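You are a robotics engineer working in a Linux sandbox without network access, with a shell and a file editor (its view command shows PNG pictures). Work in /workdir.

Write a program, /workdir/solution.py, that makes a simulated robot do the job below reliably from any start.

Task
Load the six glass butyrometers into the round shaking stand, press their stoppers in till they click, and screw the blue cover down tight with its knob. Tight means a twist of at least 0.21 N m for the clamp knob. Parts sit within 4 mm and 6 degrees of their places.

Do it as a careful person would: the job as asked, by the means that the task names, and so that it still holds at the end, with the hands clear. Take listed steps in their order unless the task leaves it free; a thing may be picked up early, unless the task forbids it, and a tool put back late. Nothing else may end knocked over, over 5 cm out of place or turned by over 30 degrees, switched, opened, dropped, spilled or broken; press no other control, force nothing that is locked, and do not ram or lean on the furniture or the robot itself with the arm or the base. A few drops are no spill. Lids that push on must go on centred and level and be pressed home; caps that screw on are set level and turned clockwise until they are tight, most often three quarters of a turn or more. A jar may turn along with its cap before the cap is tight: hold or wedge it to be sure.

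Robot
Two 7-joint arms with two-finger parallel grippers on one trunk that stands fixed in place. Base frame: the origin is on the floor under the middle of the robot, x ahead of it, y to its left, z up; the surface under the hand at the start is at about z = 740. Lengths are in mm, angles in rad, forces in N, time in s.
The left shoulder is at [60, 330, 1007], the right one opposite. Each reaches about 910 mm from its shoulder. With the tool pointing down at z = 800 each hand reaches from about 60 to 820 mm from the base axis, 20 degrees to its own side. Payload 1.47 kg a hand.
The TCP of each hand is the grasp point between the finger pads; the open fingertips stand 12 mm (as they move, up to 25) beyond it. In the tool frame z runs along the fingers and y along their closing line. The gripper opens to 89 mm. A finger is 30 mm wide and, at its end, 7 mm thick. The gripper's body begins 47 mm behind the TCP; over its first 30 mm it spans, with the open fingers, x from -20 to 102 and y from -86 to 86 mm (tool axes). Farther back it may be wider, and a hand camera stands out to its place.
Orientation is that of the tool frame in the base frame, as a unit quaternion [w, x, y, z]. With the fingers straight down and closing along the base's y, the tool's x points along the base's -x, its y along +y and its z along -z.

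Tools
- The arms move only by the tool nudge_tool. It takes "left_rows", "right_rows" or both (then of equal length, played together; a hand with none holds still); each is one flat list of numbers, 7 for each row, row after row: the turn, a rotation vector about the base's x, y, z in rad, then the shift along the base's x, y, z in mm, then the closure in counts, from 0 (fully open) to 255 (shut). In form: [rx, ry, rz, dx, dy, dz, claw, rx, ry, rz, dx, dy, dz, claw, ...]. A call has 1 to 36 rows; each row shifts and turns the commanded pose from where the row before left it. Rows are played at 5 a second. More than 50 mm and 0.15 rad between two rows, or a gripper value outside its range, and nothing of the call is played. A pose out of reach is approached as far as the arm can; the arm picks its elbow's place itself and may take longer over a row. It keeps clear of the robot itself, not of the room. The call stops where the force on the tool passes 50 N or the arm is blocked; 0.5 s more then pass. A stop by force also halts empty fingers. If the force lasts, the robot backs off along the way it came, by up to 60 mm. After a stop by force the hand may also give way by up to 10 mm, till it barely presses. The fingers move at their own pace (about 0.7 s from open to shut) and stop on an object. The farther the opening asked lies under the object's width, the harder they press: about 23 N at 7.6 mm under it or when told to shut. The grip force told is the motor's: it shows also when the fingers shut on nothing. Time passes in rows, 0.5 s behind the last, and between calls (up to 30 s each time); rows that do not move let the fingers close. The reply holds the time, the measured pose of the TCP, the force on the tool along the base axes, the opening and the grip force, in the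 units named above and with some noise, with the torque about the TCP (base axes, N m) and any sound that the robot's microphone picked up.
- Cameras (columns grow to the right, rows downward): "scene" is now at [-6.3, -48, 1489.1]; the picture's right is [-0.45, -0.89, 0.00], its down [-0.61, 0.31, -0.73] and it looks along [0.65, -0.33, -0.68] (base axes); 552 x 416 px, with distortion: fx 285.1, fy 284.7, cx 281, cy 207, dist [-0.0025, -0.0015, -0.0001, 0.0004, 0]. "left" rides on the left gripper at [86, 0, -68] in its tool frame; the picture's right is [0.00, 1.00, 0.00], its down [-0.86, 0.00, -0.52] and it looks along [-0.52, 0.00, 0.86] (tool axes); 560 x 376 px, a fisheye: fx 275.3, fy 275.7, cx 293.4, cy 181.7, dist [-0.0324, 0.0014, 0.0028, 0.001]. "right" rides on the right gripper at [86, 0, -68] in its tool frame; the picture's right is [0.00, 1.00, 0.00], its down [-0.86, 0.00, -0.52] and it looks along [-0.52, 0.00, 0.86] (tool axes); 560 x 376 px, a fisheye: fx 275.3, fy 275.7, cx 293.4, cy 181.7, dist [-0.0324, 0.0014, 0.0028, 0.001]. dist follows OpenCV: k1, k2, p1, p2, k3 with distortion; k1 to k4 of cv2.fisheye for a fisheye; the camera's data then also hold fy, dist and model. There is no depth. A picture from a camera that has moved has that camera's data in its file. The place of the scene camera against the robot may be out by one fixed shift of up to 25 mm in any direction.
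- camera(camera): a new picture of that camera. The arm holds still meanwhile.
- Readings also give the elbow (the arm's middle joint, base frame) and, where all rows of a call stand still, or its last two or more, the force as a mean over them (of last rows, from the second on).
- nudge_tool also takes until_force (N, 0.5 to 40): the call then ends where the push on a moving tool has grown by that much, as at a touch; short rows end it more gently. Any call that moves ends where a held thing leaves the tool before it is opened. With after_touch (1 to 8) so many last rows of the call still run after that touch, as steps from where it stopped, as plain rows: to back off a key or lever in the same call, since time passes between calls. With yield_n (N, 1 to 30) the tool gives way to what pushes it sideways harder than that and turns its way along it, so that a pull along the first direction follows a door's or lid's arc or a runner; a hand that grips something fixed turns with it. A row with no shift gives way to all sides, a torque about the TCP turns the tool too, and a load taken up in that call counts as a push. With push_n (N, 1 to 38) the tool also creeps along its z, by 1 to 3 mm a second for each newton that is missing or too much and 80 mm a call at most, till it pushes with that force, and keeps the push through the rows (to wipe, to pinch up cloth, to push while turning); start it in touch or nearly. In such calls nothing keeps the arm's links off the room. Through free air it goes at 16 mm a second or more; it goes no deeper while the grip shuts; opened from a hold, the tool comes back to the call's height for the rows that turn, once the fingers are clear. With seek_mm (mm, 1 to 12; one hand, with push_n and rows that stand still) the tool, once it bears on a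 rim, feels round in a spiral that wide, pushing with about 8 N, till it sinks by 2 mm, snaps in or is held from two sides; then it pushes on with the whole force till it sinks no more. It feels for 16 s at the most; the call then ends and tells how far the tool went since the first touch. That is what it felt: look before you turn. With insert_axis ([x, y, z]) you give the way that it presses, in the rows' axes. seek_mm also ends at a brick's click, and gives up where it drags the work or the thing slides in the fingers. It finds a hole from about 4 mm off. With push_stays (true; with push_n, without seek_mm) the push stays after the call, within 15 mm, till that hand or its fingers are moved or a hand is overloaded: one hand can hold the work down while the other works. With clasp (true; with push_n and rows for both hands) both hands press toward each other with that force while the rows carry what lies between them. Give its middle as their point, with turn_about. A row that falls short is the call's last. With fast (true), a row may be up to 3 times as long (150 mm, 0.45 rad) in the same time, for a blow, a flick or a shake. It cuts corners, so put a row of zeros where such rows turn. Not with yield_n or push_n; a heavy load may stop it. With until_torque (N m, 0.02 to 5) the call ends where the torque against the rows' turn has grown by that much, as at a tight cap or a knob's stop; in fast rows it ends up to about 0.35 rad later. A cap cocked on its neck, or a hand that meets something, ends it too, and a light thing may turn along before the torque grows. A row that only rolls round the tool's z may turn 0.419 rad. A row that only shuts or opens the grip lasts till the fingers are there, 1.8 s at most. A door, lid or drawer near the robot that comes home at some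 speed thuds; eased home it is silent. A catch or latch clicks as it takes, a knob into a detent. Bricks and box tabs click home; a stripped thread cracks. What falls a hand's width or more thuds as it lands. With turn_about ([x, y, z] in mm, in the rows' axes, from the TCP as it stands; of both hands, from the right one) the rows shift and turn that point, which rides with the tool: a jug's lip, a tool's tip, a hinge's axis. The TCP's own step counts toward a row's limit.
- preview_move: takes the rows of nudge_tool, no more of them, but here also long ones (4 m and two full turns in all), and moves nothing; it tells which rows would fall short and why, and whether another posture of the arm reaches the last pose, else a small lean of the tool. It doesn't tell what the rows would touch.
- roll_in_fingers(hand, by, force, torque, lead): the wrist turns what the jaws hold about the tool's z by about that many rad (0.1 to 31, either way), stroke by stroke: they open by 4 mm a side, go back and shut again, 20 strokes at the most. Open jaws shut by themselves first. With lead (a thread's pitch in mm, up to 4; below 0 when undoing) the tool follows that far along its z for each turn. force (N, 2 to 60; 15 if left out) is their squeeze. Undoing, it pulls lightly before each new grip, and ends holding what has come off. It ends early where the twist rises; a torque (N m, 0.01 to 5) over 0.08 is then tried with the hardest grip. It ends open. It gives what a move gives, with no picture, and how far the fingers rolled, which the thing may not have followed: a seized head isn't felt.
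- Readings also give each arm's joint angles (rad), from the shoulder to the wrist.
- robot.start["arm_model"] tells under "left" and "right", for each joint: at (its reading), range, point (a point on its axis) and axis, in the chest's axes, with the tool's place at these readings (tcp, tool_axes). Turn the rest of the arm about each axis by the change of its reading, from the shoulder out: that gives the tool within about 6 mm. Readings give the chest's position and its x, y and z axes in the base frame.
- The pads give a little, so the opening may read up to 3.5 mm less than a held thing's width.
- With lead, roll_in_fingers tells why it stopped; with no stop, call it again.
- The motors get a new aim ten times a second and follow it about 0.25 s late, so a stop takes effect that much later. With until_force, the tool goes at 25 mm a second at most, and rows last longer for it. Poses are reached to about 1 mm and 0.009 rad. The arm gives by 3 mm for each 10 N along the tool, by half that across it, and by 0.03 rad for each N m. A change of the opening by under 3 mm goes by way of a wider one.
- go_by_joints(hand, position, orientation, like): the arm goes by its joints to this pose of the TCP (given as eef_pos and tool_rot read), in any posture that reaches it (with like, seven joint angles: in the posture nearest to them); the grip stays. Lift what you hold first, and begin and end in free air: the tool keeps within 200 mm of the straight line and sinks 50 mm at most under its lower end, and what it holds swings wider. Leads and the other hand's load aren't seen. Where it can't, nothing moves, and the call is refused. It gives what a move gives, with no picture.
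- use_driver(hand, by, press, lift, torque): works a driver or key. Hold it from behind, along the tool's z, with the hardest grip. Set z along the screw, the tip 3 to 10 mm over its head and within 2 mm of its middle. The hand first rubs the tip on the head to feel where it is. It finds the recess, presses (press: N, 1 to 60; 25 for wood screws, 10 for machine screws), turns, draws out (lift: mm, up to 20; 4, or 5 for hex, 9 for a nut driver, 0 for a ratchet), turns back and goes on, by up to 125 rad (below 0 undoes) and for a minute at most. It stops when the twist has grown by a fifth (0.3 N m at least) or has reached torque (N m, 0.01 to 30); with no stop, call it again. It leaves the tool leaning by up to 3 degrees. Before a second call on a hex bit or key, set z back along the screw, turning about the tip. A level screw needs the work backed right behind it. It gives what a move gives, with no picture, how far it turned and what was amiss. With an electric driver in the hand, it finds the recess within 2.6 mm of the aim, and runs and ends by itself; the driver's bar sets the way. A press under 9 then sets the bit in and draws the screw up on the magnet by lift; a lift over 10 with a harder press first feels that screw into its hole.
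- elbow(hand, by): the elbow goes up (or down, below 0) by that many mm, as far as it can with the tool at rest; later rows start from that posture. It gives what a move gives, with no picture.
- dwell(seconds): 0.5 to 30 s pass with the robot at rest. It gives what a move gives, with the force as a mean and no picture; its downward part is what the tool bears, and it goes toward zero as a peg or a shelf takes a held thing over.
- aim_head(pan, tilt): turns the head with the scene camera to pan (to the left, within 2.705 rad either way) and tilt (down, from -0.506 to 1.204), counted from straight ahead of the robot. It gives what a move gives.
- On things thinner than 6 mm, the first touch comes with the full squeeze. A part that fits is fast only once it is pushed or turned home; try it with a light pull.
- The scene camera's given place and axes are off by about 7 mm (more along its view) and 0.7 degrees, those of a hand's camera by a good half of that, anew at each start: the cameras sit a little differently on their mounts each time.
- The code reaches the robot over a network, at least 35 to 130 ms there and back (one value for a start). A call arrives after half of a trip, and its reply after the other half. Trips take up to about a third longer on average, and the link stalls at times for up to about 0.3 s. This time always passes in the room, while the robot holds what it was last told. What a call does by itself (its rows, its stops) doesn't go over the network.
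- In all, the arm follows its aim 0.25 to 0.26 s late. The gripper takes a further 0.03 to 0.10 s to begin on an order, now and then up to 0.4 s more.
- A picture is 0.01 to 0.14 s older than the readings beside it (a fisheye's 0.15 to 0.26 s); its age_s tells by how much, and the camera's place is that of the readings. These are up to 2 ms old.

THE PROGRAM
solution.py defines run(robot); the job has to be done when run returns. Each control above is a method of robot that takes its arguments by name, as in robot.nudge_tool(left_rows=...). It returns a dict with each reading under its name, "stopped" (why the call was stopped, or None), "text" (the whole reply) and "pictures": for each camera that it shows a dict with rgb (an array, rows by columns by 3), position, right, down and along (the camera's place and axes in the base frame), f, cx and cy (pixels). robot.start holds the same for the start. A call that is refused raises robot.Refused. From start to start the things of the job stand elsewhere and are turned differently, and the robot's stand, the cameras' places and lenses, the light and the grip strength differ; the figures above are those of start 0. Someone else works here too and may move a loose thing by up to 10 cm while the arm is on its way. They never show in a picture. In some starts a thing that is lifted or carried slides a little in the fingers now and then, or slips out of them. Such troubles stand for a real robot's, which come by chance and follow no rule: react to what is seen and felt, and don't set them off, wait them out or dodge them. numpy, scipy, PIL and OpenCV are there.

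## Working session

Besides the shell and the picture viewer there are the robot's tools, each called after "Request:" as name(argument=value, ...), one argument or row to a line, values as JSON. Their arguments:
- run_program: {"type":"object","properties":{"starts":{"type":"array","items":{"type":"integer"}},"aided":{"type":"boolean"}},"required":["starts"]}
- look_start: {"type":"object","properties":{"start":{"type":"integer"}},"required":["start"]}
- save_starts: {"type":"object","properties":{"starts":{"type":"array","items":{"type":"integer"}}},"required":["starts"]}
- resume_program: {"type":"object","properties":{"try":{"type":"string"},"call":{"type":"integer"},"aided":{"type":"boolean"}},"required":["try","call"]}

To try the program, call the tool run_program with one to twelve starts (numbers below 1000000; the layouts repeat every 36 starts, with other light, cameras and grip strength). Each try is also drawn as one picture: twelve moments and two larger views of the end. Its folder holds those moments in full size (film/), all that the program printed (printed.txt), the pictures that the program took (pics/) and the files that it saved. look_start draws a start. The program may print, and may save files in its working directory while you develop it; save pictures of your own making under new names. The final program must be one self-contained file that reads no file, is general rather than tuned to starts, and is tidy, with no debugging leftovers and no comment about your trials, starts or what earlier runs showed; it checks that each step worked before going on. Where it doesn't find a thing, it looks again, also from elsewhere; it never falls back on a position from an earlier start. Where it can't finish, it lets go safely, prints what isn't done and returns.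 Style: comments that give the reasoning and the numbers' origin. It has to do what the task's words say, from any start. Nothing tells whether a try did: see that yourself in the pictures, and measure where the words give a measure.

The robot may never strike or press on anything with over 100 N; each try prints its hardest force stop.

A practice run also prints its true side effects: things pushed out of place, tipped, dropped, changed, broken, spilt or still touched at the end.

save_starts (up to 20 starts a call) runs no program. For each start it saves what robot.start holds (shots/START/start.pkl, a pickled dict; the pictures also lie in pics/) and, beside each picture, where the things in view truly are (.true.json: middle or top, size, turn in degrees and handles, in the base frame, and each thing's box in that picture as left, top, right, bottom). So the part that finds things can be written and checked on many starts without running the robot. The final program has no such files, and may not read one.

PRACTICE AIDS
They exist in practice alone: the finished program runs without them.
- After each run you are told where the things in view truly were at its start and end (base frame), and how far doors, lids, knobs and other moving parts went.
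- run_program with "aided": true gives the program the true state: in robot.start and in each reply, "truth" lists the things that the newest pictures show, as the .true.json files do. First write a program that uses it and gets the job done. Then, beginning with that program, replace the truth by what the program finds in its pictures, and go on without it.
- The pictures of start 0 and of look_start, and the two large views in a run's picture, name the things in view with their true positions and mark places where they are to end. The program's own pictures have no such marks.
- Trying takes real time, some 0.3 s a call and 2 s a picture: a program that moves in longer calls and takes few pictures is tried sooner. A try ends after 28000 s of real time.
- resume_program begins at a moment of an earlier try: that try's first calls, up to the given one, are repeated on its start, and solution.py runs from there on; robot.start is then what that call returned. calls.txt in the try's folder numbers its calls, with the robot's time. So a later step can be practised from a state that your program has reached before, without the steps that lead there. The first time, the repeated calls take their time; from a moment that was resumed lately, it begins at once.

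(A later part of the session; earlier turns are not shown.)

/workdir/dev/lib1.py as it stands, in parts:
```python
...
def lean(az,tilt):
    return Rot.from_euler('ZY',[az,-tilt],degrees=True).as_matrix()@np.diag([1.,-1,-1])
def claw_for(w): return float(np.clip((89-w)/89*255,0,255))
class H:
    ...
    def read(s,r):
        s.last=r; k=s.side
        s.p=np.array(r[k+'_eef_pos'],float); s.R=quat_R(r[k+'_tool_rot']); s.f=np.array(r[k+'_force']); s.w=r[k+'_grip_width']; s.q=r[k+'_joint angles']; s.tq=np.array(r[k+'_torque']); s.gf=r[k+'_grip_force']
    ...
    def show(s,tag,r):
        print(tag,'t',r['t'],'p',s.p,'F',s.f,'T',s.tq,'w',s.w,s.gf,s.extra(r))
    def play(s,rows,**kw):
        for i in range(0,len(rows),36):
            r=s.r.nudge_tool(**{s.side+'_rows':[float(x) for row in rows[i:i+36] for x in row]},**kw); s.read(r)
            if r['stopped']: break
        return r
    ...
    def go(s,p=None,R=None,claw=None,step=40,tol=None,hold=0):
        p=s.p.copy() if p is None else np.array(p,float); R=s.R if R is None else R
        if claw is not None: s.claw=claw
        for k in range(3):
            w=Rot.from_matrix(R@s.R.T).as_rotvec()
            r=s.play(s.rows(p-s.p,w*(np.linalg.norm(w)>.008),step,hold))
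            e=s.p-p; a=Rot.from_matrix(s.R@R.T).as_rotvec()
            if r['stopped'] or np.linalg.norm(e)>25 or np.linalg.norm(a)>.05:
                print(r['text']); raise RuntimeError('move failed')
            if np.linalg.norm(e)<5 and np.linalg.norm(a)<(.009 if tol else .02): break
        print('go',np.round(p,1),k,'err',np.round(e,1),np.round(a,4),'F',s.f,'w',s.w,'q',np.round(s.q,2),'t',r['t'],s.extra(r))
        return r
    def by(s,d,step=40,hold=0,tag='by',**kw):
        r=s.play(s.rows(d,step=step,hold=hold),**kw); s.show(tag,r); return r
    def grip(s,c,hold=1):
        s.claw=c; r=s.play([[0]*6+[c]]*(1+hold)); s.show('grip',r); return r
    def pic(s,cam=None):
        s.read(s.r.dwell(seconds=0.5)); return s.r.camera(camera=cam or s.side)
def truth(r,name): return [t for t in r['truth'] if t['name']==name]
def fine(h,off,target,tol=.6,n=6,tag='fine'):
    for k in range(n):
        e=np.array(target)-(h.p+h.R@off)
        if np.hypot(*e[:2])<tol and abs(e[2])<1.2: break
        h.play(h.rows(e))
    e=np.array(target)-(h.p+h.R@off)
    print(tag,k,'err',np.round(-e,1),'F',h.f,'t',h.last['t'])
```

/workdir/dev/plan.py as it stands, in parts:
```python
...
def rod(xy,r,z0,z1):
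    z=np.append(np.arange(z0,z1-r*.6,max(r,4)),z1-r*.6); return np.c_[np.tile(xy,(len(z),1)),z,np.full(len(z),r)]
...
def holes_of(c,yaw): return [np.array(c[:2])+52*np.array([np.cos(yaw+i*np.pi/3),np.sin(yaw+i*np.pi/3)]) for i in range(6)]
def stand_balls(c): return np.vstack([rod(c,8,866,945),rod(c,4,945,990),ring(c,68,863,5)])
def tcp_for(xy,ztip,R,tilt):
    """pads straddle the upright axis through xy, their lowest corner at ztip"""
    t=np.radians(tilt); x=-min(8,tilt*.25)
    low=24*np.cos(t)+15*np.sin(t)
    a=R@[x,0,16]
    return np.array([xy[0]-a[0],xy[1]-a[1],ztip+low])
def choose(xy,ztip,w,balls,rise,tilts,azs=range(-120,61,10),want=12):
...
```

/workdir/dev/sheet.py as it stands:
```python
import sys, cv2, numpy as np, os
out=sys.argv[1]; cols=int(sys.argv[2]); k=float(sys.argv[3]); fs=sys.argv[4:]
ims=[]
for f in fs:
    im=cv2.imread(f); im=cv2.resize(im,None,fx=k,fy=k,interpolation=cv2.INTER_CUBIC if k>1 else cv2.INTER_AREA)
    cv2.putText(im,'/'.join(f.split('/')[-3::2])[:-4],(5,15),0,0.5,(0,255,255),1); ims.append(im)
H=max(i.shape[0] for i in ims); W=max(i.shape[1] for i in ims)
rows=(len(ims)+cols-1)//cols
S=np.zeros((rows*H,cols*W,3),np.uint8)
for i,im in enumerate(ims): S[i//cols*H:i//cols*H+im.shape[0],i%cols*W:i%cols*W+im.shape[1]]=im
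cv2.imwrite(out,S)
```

View /workdir/v/a.png

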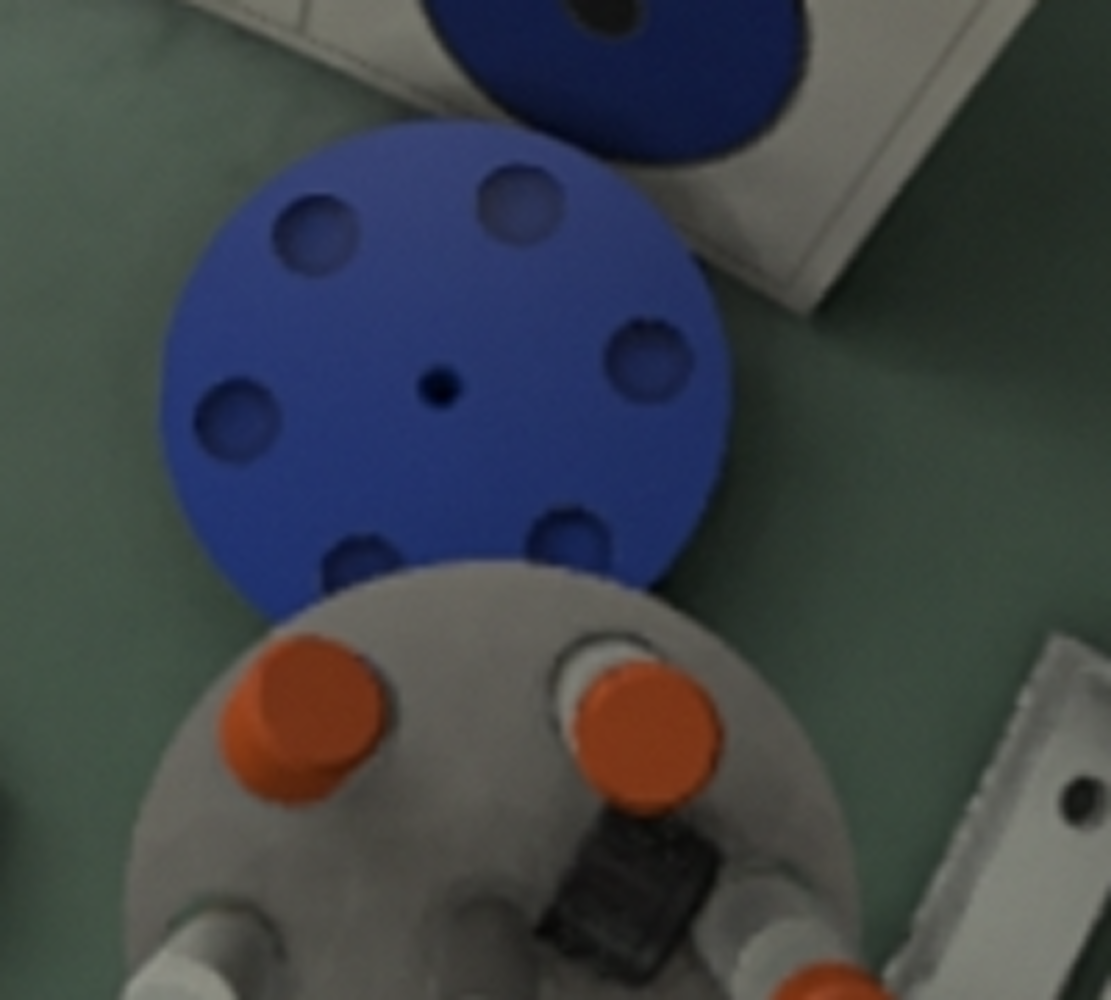

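View /workdir/v/b.png

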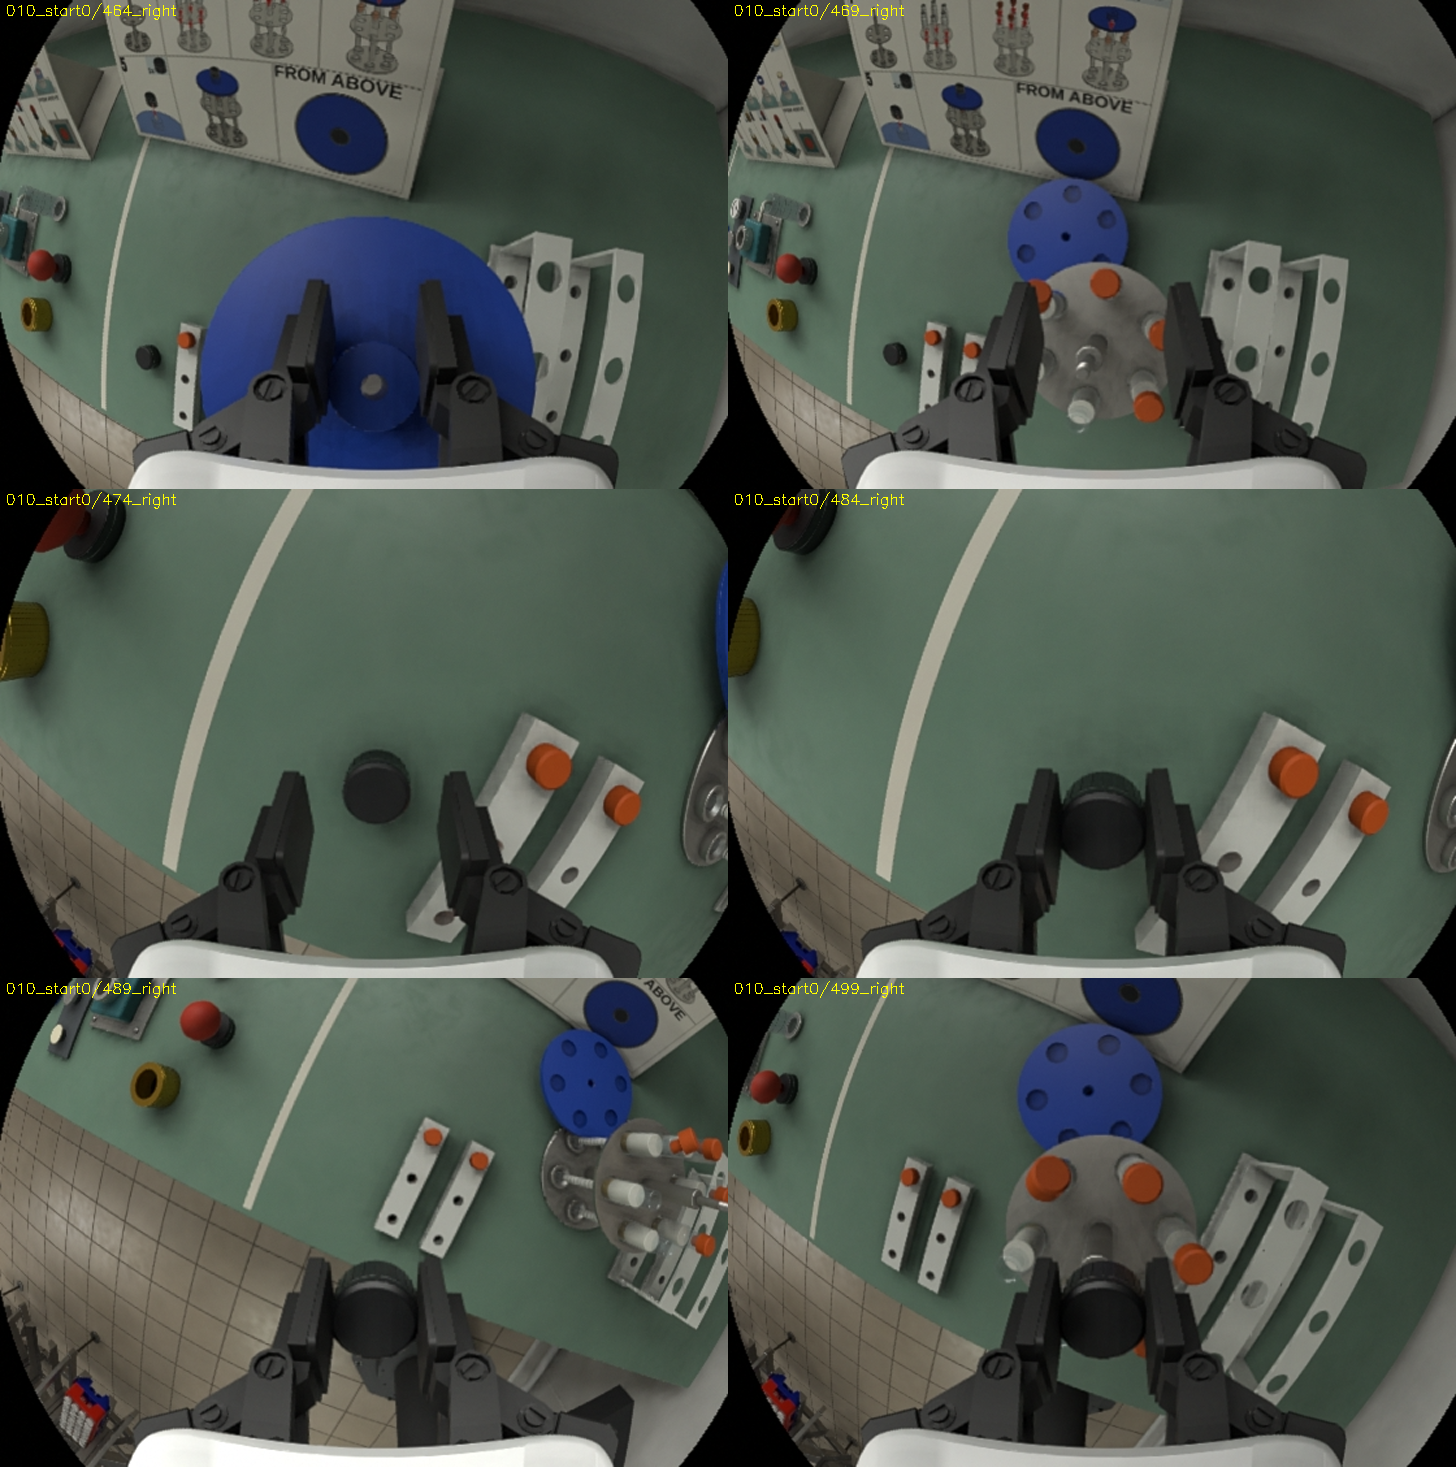

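```bash
cd /workdir; cat > dev/exp.py <<'EOF'
def Rz(d): return Rot.from_euler('z',d,degrees=True).as_matrix()
def run(robot):
    h=H(robot,claw=claw_for(34)); l=H(robot,'left')
    l.go([480,50,1000],lean(-90,100)); l.go([430,150,1050],lean(-90,0)); l.go([430,150,1050],lean(170,0))
    c=np.array([655,-402.]); Hs=holes_of(c,np.radians(-162.2))
    S=[(646,-172),(688,-130),(682,-209),(725,-166),(719,-246),(762,-203)]
    h.go([h.p[0]-20,h.p[1],1050])
    for i in range(1,6):
        o=Hs[i]; B=np.vstack([stand_balls(c)]+[rod(e,11,866,950) for e in Hs if e is not o])
        _,az,t,rm,g,a=choose(o,938,32,B,60,range(10,21,5),range(-60,41,10)); R=lean(az,t)
        top=np.r_[S[i],772]; R0=lean(-10,t); p=tcp_for(S[i],761,R0,t)
        h.go([p[0]-20,p[1],1030],R0); h.go(p+[0,0,20],R0,tol=1); fine(h,np.zeros(3),p)
        h.grip(255); off=h.R.T@(top-h.p); h.by([0,0,25],10)
        h.go([p[0]-20,p[1],1040],R0)
        q=np.r_[o,936+26+2]
        h.go(q-R@off+[0,0,60],R); h.go(q-R@off+[0,0,5],R,tol=1); fine(h,off,q)
        r=h.by([0,0,-24],2,until_force=8); print('top',h.p+h.R@off)
        if 'snap' not in r['text']:
            r=h.play([[0]*6+[255]]*2,push_n=12,seek_mm=4,insert_axis=[0,0,-1]); h.show('seek',r); print('top',h.p+h.R@off)
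        h.grip(claw_for(32)); r=h.go(h.p+[0,0,50],R)
        h.go([h.p[0]-20,h.p[1],1050],R)
    h.go([620,-400,1050],lean(-20,30)); h.pic()
    cv=np.array([849.6,-271]); az,t=-35,40; R=lean(az,t)
    p=tcp_for(cv,751,R,t); top=np.r_[cv,770]
    h.go([p[0]-60,p[1]+20,1040],R,claw=claw_for(48)); h.go(p+[-10,0,120],R); h.go(p+[0,0,40],R,tol=1); h.go(p+[0,0,3],R); fine(h,np.zeros(3),p)
    h.grip(255); off=h.R.T@(top-h.p); Rg=h.R.copy(); h.by([0,0,25],10,hold=3)
    h.go(p+[-10,0,150],R); h.go(p+[-30,0,275],R)
    print('LOOK')
    h.go([620,-280,1170],R)
    RL=lean(130,-110)
    l.go([480,-100,1050],RL); r=l.pic(); print(truth(r,'stand cover'))
    l.go([520,-160,1060],RL); r=l.pic()
    l.go([540,-190,1060],lean(130,-125)); r=l.pic()
    l.go([430,150,1050],lean(170,0))
    h.go([500,-300,1250],lean(-30,-15)); robot.aim_head(pan=-.45,tilt=.45); r=h.pic('scene'); print(truth(r,'stand cover'))
    h.go([450,-280,1250],lean(-30,-35)); r=h.pic('scene'); print(truth(r,'stand cover'))
    robot.aim_head(pan=-.46,tilt=.75)
    h.go([600,-330,1100],R)
    # pockets would match at -125 + 23 = -102
    q=np.r_[c,990+30+3]
    R=Rz(8)@Rg
    h.go(q-R@off+[0,0,15],R,tol=1); fine(h,off,q); r=h.pic(); print(truth(r,'stand cover'))
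    r=h.by([0,0,-60],2,until_force=4); print('TOP',h.p+h.R@off); r=h.pic(); print(truth(r,'stand cover'),truth(r,'shaking stand'))
    for k in range(8):
        r=h.play([[0,0,np.radians(1.5),0,0,0,255]]*2,push_n=2,insert_axis=[0,0,-1],turn_about=list(h.R@off)); h.show('turn',r); print('TOP',h.p+h.R@off,Rot.from_matrix(h.R@Rg.T).as_rotvec(degrees=True),[(t['centre'],t['yaw']) for t in truth(r,'stand cover')+truth(r,'shaking stand')])
        if (h.p+h.R@off)[2]<977.5: break
    r=h.pic(); print(truth(r,'stand cover'),truth(r,'shaking stand'))
    h.grip(claw_for(46)); h.by([0,0,45],15); r=h.pic(); print(truth(r,'stand cover'))
    k=np.array([778,-122.]); az,t=-20,20; R=lean(az,t)
    p=tcp_for(k,746,R,t); top=np.r_[k,763]
    h.go([p[0]-70,p[1]-20,1040],R,claw=claw_for(48)); h.go(p+[-10,0,120],R); h.go(p+[0,0,40],R,tol=1); h.go(p+[0,0,3],R); fine(h,np.zeros(3),p)
    h.grip(255); off=h.R.T@(top-h.p); h.by([0,0,25],10); h.go(p+[0,0,60],R)
    R=lean(20,t); q=np.array([570,-265,763.]); h.go(q-R@off+[0,0,60],R); h.go(q-R@off+[0,0,8],R,tol=1); h.by([0,0,-16],1,until_force=3); top=h.p+h.R@off
    h.grip(claw_for(48)); h.by([0,0,40],20); R=lean(20,0); p=tcp_for(top[:2],748,R,0); h.go(p+[0,0,30],R,tol=1); r=h.pic(); print(top,truth(r,'clamp knob')); h.go(p+[0,0,3],R); fine(h,np.zeros(3),p)
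    h.grip(255); off=h.R.T@(np.r_[top[:2],763]-h.p); h.by([0,0,25],10); h.pic(); h.go([p[0]-20,p[1],1050],R)
    q=np.r_[c,990+23+3]
    h.go(q-R@off+[0,0,15],R,tol=1); fine(h,off,q); r=h.pic(); print(truth(r,'clamp knob'))
    r=h.by([0,0,-30],1,until_force=4); print('TOP',h.p+h.R@off); r=h.pic(); print(truth(r,'clamp knob'))
    r=h.play([[0]*6+[255]]*2,push_n=8,seek_mm=3); h.show('seek',r); print('TOP',h.p+h.R@off)
    for k in range(5):
        r=robot.roll_in_fingers(hand='right',by=6.3 if k else 3,lead=1.25,torque=.28); h.read(r); h.show('roll',r); r=h.pic(); print([(t['centre'],t['yaw'],t['tilt']) for t in truth(r,'clamp knob')+truth(r,'stand cover')+truth(r,'shaking stand')])
    h.claw=claw_for(48); h.by([0,0,30],15); h.pic()
EOF
cat dev/lib1.py dev/plan.py dev/exp.py | sed "s/        print('go',/        0 and print('go',/" > solution.py
```

```text
(no output)
```

Request:
resume_program(
  try="008_start0",
  call=280,
  aided=true,
)

```text
start 0: the program crashed; ended at 471 s after 119 calls; force stops 0; side effects: fat cover is still touched; picture: runs/011_start0/film.png
truly, at the start (base frame, mm): shaking stand middle [655.0, -402.0, 865.0], turned -162.0 degrees; butyrometer middle [502.0, -446.0, 841.0], turned -135.0 degrees; butyrometer middle [442.0, -506.0, 841.0], turned -135.0 degrees; butyrometer middle [555.0, -499.0, 841.0], turned -135.0 degrees; butyrometer middle [495.0, -559.0, 841.0], turned -135.0 degrees; butyrometer middle [608.0, -552.0, 841.0], turned -135.0 degrees; butyrometer middle [548.0, -612.0, 841.0], turned -135.0 degrees; stand cover middle [850.0, -271.0, 755.0], turned -125.0 degrees; rubber stopper middle [646.0, -172.0, 759.0], turned -135.0 degrees; rubber stopper middle [688.0, -130.0, 759.0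], turned -135.0 degrees; rubber stopper middle [682.0, -209.0, 759.0], turned -135.0 degrees; rubber stopper middle [725.0, -166.0, 759.0], turned -135.0 degrees; rubber stopper middle [719.0, -246.0, 759.0], turned -135.0 degrees; rubber stopper middle [762.0, -203.0, 759.0], turned -135.0 degrees; clamp knob middle [778.0, -122.0, 751.0], turned -125.0 degrees
truly, at the end (base frame, mm): shaking stand middle [655.0, -402.0, 865.0], turned -162.0 degrees; butyrometer middle [694.0, -437.0, 841.0], turned -135.0 degrees; butyrometer middle [606.0, -417.0, 841.0], turned -136.0 degrees; butyrometer middle [704.0, -385.0, 841.0], turned -135.0 degrees; butyrometer middle [617.0, -367.0, 841.0], turned -133.0 degrees; butyrometer middle [666.0, -351.0, 841.0], turned -129.0 degrees; butyrometer middle [644.0, -452.0, 841.0], turned -134.0 degrees; stand cover middle [485.0, -294.0, 1229.0], turned -120.0 degrees; rubber stopper middle [606.0, -417.0, 937.0], turned -136.0 degrees; rubber stopper middle [644.0, -452.0, 937.0], turned -104.0 degrees; rubber stopper middle [694.0, -437.0, 937.0], turned -164.0 degrees; rubber stopper middle [704.0, -385.0, 937.0], turned -145.0 degrees; rubber stopper middle [666.0, -351.0, 937.0], turned -165.0 degrees; rubber stopper middle [617.0, -367.0, 937.0], turned -145.0 degrees; clamp knob middle [778.0, -122.0, 751.0], turned -125.0 degrees
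0. ] F [ 0.2 -0.3  0.7] t 425.6
by t 428.5 p [ 618.2 -366.4  964.9] F [-0.2  0.2  1.9] T [ 0.   -0.04  0.04] w 19.5 22.9 heard: snap | stopped in row 12 (right hand): the force on the tool changed by as much as was asked; the commanded pose now lies on the row's line, as far along as the tool got
top [ 618.56699747 -367.05147155  949.70720902]
grip t 429.6 p [ 617.5 -366.8  964.7] F [-0.2 -0.1  0.1] T [ 0.04  0.   -0.02] w 31.4 0.0 
fine 2 err [-0.2  0.2 -0.6] F [-0.1 -0.4 -0.6] t 443.8
grip t 445.1 p [ 845.8 -268.4  778.5] F [ 0.4  0.3 -1.3] T [ 0.01  0.04 -0.03] w 32.1 22.7 
by t 446.9 p [ 844.7 -268.1  803.4] F [-0.4 -0.2 -1.3] T [-0.02  0.01  0.02] w 32.1 22.6 
LOOK
[{'name': 'stand cover', 'centre': [627.0, -281.0, 1147.0], 'size': [145.0, 144.0, 30.0], 'yaw': -125.0, 'tilt': 0, 'foot_top_z': [1132.0, 1163.0]}]
[{'name': 'stand cover', 'centre': [485.0, -294.0, 1230.0], 'size': [145.0, 144.0, 30.0], 'yaw': -120.0, 'tilt': 55, 'foot_top_z': [1162.0, 1297.0]}]
t: 471.1
left_eef_pos: [429.5, 153.2, 1049.7]
left_tool_rot: [-0.001, 0.086, 0.996, -0.001]
left_force: [-0.8, -0.2, -0.4]
left_torque: [0.02, 0.01, 0.0]
left_grip_width: 88.9
left_grip_force: 0.0
left_joint angles: [1.307, 0.705, -1.517, 1.491, -2.436, -1.6, -0.342]
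left_elbow: [161.1, 159.8, 1226.0]
right_eef_pos: [498.6, -301.3, 1247.7]
right_tool_rot: [-0.034, 0.958, -0.258, -0.124]
right_force: [-0.1, 0.2, -1.3]
right_torque: [0.0, -0.09, 0.05]
right_grip_width: 32.1
right_grip_force: 22.9
right_joint angles: [-0.052, 0.525, 0.072, 0.403, 0.15, 2.431, 0.644]
right_elbow: [252.1, -337.2, 1233.1]
right hand out of reach, approached as far as the arm can: row 1 (row 1: the arm is stretched; short by 16.0 mm and 0.122 rad)
right joints allow a turn about the tool's z of: [2.443, -3.84]
chest position: [0.0, 0.1, 1006.9]
chest axes: [[1.0, 0.0, 0.0], [0.0, 1.0, 0.0], [0.0, 0.0, 1.0]]
head pan, tilt: [-0.45, 0.45]
Traceback (most recent call last):
  File "solution.py", line 127, in run
    h.go([450,-280,1250],lean(-30,-35)); r=h.pic('scene'); print(truth(r,'stand cover'))
    ~~~~^^^^^^^^^^^^^^^^^^^^^^^^^^^^^^^
  File "solution.py", line 35, in go
    print(r['text']); raise RuntimeError('move failed')
                      ^^^^^^^^^^^^^^^^^^^^^^^^^^^^^^^^^
RuntimeError: move failed
```

```bash
cd /workdir; P=runs/011_start0/pics; ls $P | grep png; grep -c seek runs/011_start0/printed.txt; python dev/sheet.py v/a.png 2 1.4 $(ls $P/*.png | tail -4); tail -3 runs/011_start0/calls.txt
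```

```text
420_right.png
435_left.png
438_left.png
441_left.png
447_scene.png
0
397 470.3 s dwell
398 470.4 s camera
399 471.1 s nudge_tool
```

View /workdir/v/a.png

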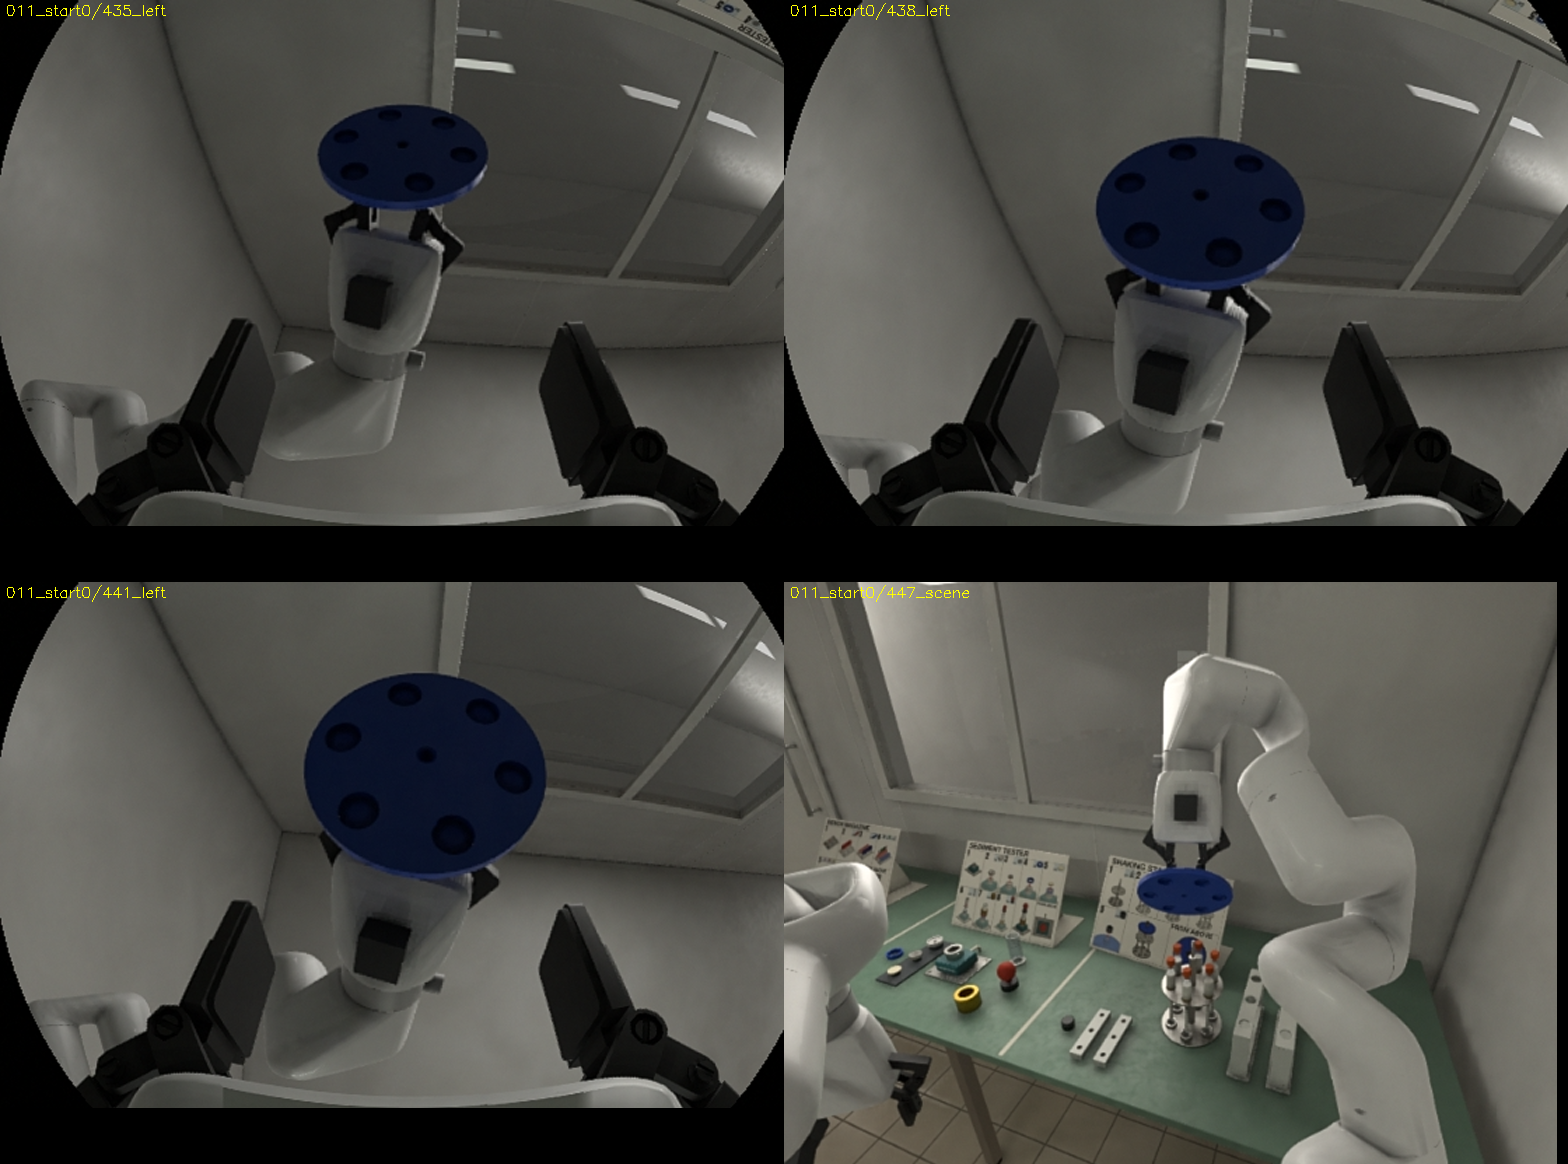

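```bash
cd /workdir; python - <<'EOF'
s=open('dev/exp.py').read()
a=s.index("    h=H(robot,claw=claw_for(34))"); b=s.index("    robot.aim_head(pan=-.46,tilt=.75)")
s=s[:a]+"""    h=H(robot,claw=255); c=np.array([655,-402.]); R=Rg=lean(-35,40); off=np.array([-2.718,0.03,10.377])
"""+s[b:]
open('dev/exp.py','w').write(s)
EOF
cat dev/lib1.py dev/plan.py dev/exp.py | sed "s/        print('go',/        0 and print('go',/;s/^    print('go',/    0 and print('go',/" > solution.py
```

```text
(no output)
```

Request:
resume_program(
  try="011_start0",
  call=398,
  aided=true,
)

```text
start 0: the program ran to its end; ended at 656 s after 77 calls; force stops 0; side effects: none; picture: runs/012_start0/film.png
truly, at the start (base frame, mm): shaking stand middle [655.0, -402.0, 865.0], turned -162.0 degrees; butyrometer middle [502.0, -446.0, 841.0], turned -135.0 degrees; butyrometer middle [442.0, -506.0, 841.0], turned -135.0 degrees; butyrometer middle [555.0, -499.0, 841.0], turned -135.0 degrees; butyrometer middle [495.0, -559.0, 841.0], turned -135.0 degrees; butyrometer middle [608.0, -552.0, 841.0], turned -135.0 degrees; butyrometer middle [548.0, -612.0, 841.0], turned -135.0 degrees; stand cover middle [850.0, -271.0, 755.0], turned -125.0 degrees; rubber stopper middle [646.0, -172.0, 759.0], turned -135.0 degrees; rubber stopper middle [688.0, -130.0, 759.0], turned -135.0 degrees; rubber stopper middle [682.0, -209.0, 759.0], turned -135.0 degrees; rubber stopper middle [725.0, -166.0, 759.0], turned -135.0 degrees; rubber stopper middle [719.0, -246.0, 759.0], turned -135.0 degrees; rubber stopper middle [762.0, -203.0, 759.0], turned -135.0 degrees; clamp knob middle [778.0, -122.0, 751.0], turned -125.0 degrees
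truly, at the end (base frame, mm): shaking stand middle [655.0, -402.0, 865.0], turned -162.0 degrees; butyrometer middle [693.0, -437.0, 841.0], turned -135.0 degrees; butyrometer middle [606.0, -417.0, 841.0], turned -136.0 degrees; butyrometer middle [705.0, -386.0, 841.0], turned -135.0 degrees; butyrometer middle [617.0, -367.0, 841.0], turned -135.0 degrees; butyrometer middle [667.0, -350.0, 841.0], turned -131.0 degrees; butyrometer middle [644.0, -452.0, 841.0], turned -134.0 degrees; stand cover middle [656.0, -402.0, 965.0], turned -94.0 degrees; rubber stopper middle [606.0, -417.0, 937.0], turned -136.0 degrees; clamp knob middle [655.0, -402.0, 991.0], turned 76.0 degrees; leaflet middle [974.0, -458.0, 873.0], turned -141.0 degrees
 0.4 -0.4] F [0.5 0.  0.1] t 521.3
grip t 522.5 p [ 571.9 -266.1  771.8] F [0.  0.1 0.6] T [ 0.01  0.   -0.02] w 31.8 22.9 
by t 523.6 p [ 569.2 -266.5  795.5] F [-0.6 -0.3 -0.6] T [ 0.01 -0.01 -0.02] w 31.8 23.3 
fine 1 err [ 0.  -0.6  0.8] F [-0.1  0.  -0.4] t 529.0
[{'name': 'clamp knob', 'centre': [654.0, -402.0, 1005.0], 'size': [32.0, 32.0, 23.0], 'yaw': -85.0, 'tilt': 0, 'foot_top_z': [994.0, 1017.0]}]
by t 533.3 p [ 655.1 -401.2 1019.5] F [0.3 0.4 0.9] T [-0.03 -0.06  0.02] w 31.8 22.8 stopped in row 13 (right hand): the force on the tool changed by as much as was asked; the commanded pose now lies on the row's line, as far along as the tool got
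TOP [ 655.2686286  -401.49086544 1010.70114805]
[{'name': 'clamp knob', 'centre': [654.0, -401.0, 1000.0], 'size': [32.0, 32.0, 23.0], 'yaw': -85.0, 'tilt': 0, 'foot_top_z': [988.0, 1011.0]}]
seek t 552.1 p [ 655.7 -401.2 1014.6] F [ 3.3 -6.6  8.1] T [-0.13  0.08  0.02] w 31.8 22.8 the right tool went since the first touch: [-0.4, 0.3, 0.0]
TOP [ 655.89338068 -401.52183773 1005.80273575]
roll t 560.1 p [ 652.6 -395.6 1008.5] F [-0.4  0.   0.1] T [-0.01  0.    0.02] w 47.2 0.0 fingers rolled: 3.002 | strokes: 2
[([655.0, -402.0, 994.0], 105.0, 0), ([655.0, -401.0, 965.0], -93.0, 0), ([655.0, -402.0, 865.0], -162.0, 0)]
roll t 589.7 p [ 655.6 -401.7 1008.3] F [-0.4  0.3 -0.7] T [-0.01  0.01 -0.02] w 47.2 0.0 fingers rolled: 6.301 | strokes: 3
[([655.0, -402.0, 993.0], 103.0, 0), ([655.0, -401.0, 965.0], -93.0, 0), ([655.0, -402.0, 865.0], -162.0, 0)]
roll t 627.5 p [ 654.5 -402.9 1007.7] F [ 0.1 -0.2  0.2] T [-0.01 -0.06  0.01] w 46.6 0.0 fingers rolled: 5.603 | strokes: 4 | stopped: the twist at the wrist rose to the torque asked for
[([655.0, -402.0, 991.0], 91.0, 0), ([656.0, -402.0, 965.0], -94.0, 0), ([655.0, -402.0, 865.0], -162.0, 0)]
roll t 640.5 p [ 654.4 -402.8 1007.9] F [0.5 0.  0.3] T [ 0.01 -0.04  0.03] w 47.7 0.1 fingers rolled: 0.035 | strokes: 2 | stopped: the twist at the wrist rose to the torque asked for
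[([655.0, -402.0, 991.0], 83.0, 0), ([656.0, -402.0, 965.0], -93.0, 0), ([655.0, -402.0, 865.0], -162.0, 0)]
roll t 653.4 p [ 654.3 -402.8 1008. ] F [-0.7  0.5  1. ] T [-0.03 -0.02  0.  ] w 47.7 0.0 fingers rolled: 0.035 | strokes: 2 | stopped: the twist at the wrist rose to the torque asked for
[([655.0, -402.0, 991.0], 76.0, 0), ([656.0, -402.0, 965.0], -94.0, 0), ([655.0, -402.0, 865.0], -162.0, 0)]
by t 655.4 p [ 654.2 -403.2 1039.9] F [ 0.1 -0.3 -0.7] T [-0.01  0.02 -0.03] w 47.7 0.0
```

```bash
cd /workdir; head -32 runs/012_start0/printed.txt | cut -c1-330; P=runs/012_start0/pics; ls $P | grep png; python dev/sheet.py v/a.png 3 0.95 $(ls $P/*.png)
```

```text
fine 5 err [ 0.4 -0.4 -0.4] F [-0.1 -0.1 -0.9] t 480.6
[{'name': 'stand cover', 'centre': [656.0, -403.0, 1006.0], 'size': [145.0, 144.0, 30.0], 'yaw': -117.0, 'tilt': 0, 'foot_top_z': [990.0, 1021.0]}]
by t 483.2 p [ 650.5 -400.1 1028.2] F [-0.2  1.8 -1. ] T [ 0.07  0.01 -0.01] w 32.1 23.3 stopped in row 5 (right hand): the force on the tool changed by as much as was asked; the commanded pose now lies on the row's line, as far along as the tool got
TOP [ 654.60985089 -402.19965901 1018.51645154]
[{'name': 'stand cover', 'centre': [655.0, -402.0, 1002.0], 'size': [145.0, 144.0, 30.0], 'yaw': -117.0, 'tilt': 0, 'foot_top_z': [987.0, 1017.0]}] [{'name': 'shaking stand', 'centre': [655.0, -402.0, 865.0], 'size': [150.0, 150.0, 250.0], 'yaw': -162.0, 'tilt': 0, 'foot_top_z': [740.0, 990.0]}]
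turn t 485.2 p [ 649.8 -400.3 1026.9] F [ 0.3  1.6 -0.6] T [ 0.13 -0.02  0.02] w 32.1 22.9 
TOP [ 654.00987264 -402.19471451 1017.21715009] [-0.08910153 -0.14280669 11.15712916] [([655.0, -402.0, 1000.0], -114.0), ([655.0, -402.0, 865.0], -162.0)]
turn t 486.2 p [ 650.1 -400.4 1025.4] F [ 0.6  2.4 -1.1] T [ 0.15 -0.02  0.04] w 32.1 23.0 
TOP [ 654.34636784 -402.08215272 1015.69385373] [-0.03589551  0.15948181 13.99168091] [([655.0, -403.0, 999.0], -111.0), ([655.0, -402.0, 865.0], -162.0)]
turn t 487.1 p [ 649.6 -400.8 1024.6] F [ 1.3  1.8 -1.1] T [ 0.1  -0.05  0.02] w 32.1 22.5 
TOP [ 654.00281198 -402.24360613 1014.92519763] [-0.03258496 -0.28441465 17.01400924] [([655.0, -403.0, 998.0], -108.0), ([655.0, -402.0, 865.0], -162.0)]
turn t 488.1 p [ 650.1 -400.9 1023. ] F [ 1.   2.6 -0.9] T [ 0.12 -0.01  0.03] w 32.1 23.4 
TOP [ 654.55784036 -402.15068722 1013.32353402] [-0.19686306 -0.18115585 19.91091159] [([655.0, -402.0, 997.0], -105.0), ([655.0, -402.0, 865.0], -162.0)]
turn t 489.0 p [ 649.6 -401.5 1021.7] F [-1.   2.8 -0.9] T [0.16 0.02 0.01] w 32.1 23.3 
TOP [ 654.10757017 -402.44436226 1012.01183485] [ 0.06305979 -0.13951973 23.30398232] [([655.0, -403.0, 995.0], -102.0), ([655.0, -402.0, 865.0], -162.0)]
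turn t 489.9 p [ 649.3 -401.7 1021.2] F [1.  2.7 0.2] T [ 0.12 -0.05  0.02] w 32.1 23.1 
TOP [ 653.8730613  -402.42774731 1011.5238413 ] [-0.09231956 -0.23566433 26.32497354] [([655.0, -403.0, 995.0], -99.0), ([655.0, -402.0, 865.0], -162.0)]
turn t 490.9 p [ 649.6 -402.  1020.2] F [-0.1  2.8 -1.1] T [0.07 0.02 0.02] w 32.1 22.4 
TOP [ 654.17378061 -402.46729179 1010.50811049] [ 0.13320584 -0.11003813 29.19990078] [([655.0, -403.0, 994.0], -96.0), ([655.0, -402.0, 865.0], -162.0)]
turn t 491.9 p [ 649.5 -402.3 1019.5] F [ 1.   2.4 -0.5] T [ 0.12 -0.06  0.03] w 32.1 22.4 
TOP [ 654.1213512  -402.56883037 1009.82315153] [-0.13860325 -0.21155642 32.17120475] [([655.0, -403.0, 993.0], -93.0), ([655.0, -402.0, 865.0], -162.0)]
[{'name': 'stand cover', 'centre': [655.0, -403.0, 993.0], 'size': [145.0, 144.0, 30.0], 'yaw': -93.0, 'tilt': 0, 'foot_top_z': [977.0, 1008.0]}] [{'name': 'shaking stand', 'centre': [655.0, -402.0, 865.0], 'size': [150.0, 150.0, 250.0], 'yaw': -162.0, 'tilt': 0, 'foot_top_z': [740.0, 990.0]}]
grip t 494.1 p [ 650.  -403.3 1018.2] F [ 0.4 -0.7  0.2] T [ 0.03 -0.02  0.  ] w 45.4 0.0 
by t 495.2 p [ 649.1 -403.9 1062.2] F [0.9 0.  0.7] T [ 0.04  0.01 -0.04] w 45.4 0.2 
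[{'name': 'stand cover', 'centre': [656.0, -401.0, 965.0], 'size': [145.0, 144.0, 30.0], 'yaw': -93.0, 'tilt': 0, 'foot_top_z': [950.0, 980.0]}]
fine 1 err [-0.1  0.4 -1. ] F [-0.2 -0.7  1. ] t 504.7
grip t 505.9 p [ 777.3 -121.3  773. ] F [-0.4 -0.2  0.1] T [ 0.01  0.02 -0.04] w 31.8 23.2 
by t 507.0 p [ 777.  -120.6  796.7] F [0.1 0.3 0.7] T [ 0.04 -0.01 -0.03] w 31.8 22.4 
by t 515.3 p [ 571.  -266.3  772.9] F [ 0.2 -0.1 -0.4] T [ 0.01 -0.03 -0.02] w 31.8 23.0 stopped in row 12 (right hand): the force on the tool changed by as much as was asked; the commanded pose now lies on the row's line, as far along as the tool got
grip t 516.4 p [ 571.  -266.3  772.9] F [-0.1 -0.3 -0.3] T [-0.01 -0.03  0.01] w 48.5 0.0 
by t 517.3 p [ 569.8 -267.4  811.6] F [ 0.  -0.4 -0.6] T [-0.01 -0.01 -0.03] w 48.5 0.1 
[ 572.01358776 -266.38272212  762.90271052] [{'name': 'clamp knob', 'centre': [571.0, -266.0, 751.0], 'size': [32.0, 32.0, 23.0], 'yaw': -85.0, 'tilt': 0, 'foot_top_z': [740.0, 763.0]}]
448_scene.png
459_right.png
462_right.png
472_right.png
477_right.png
493_right.png
500_right.png
505_right.png
508_right.png
513_right.png
517_right.png
521_right.png
524_right.png
527_right.png
530_right.png
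```

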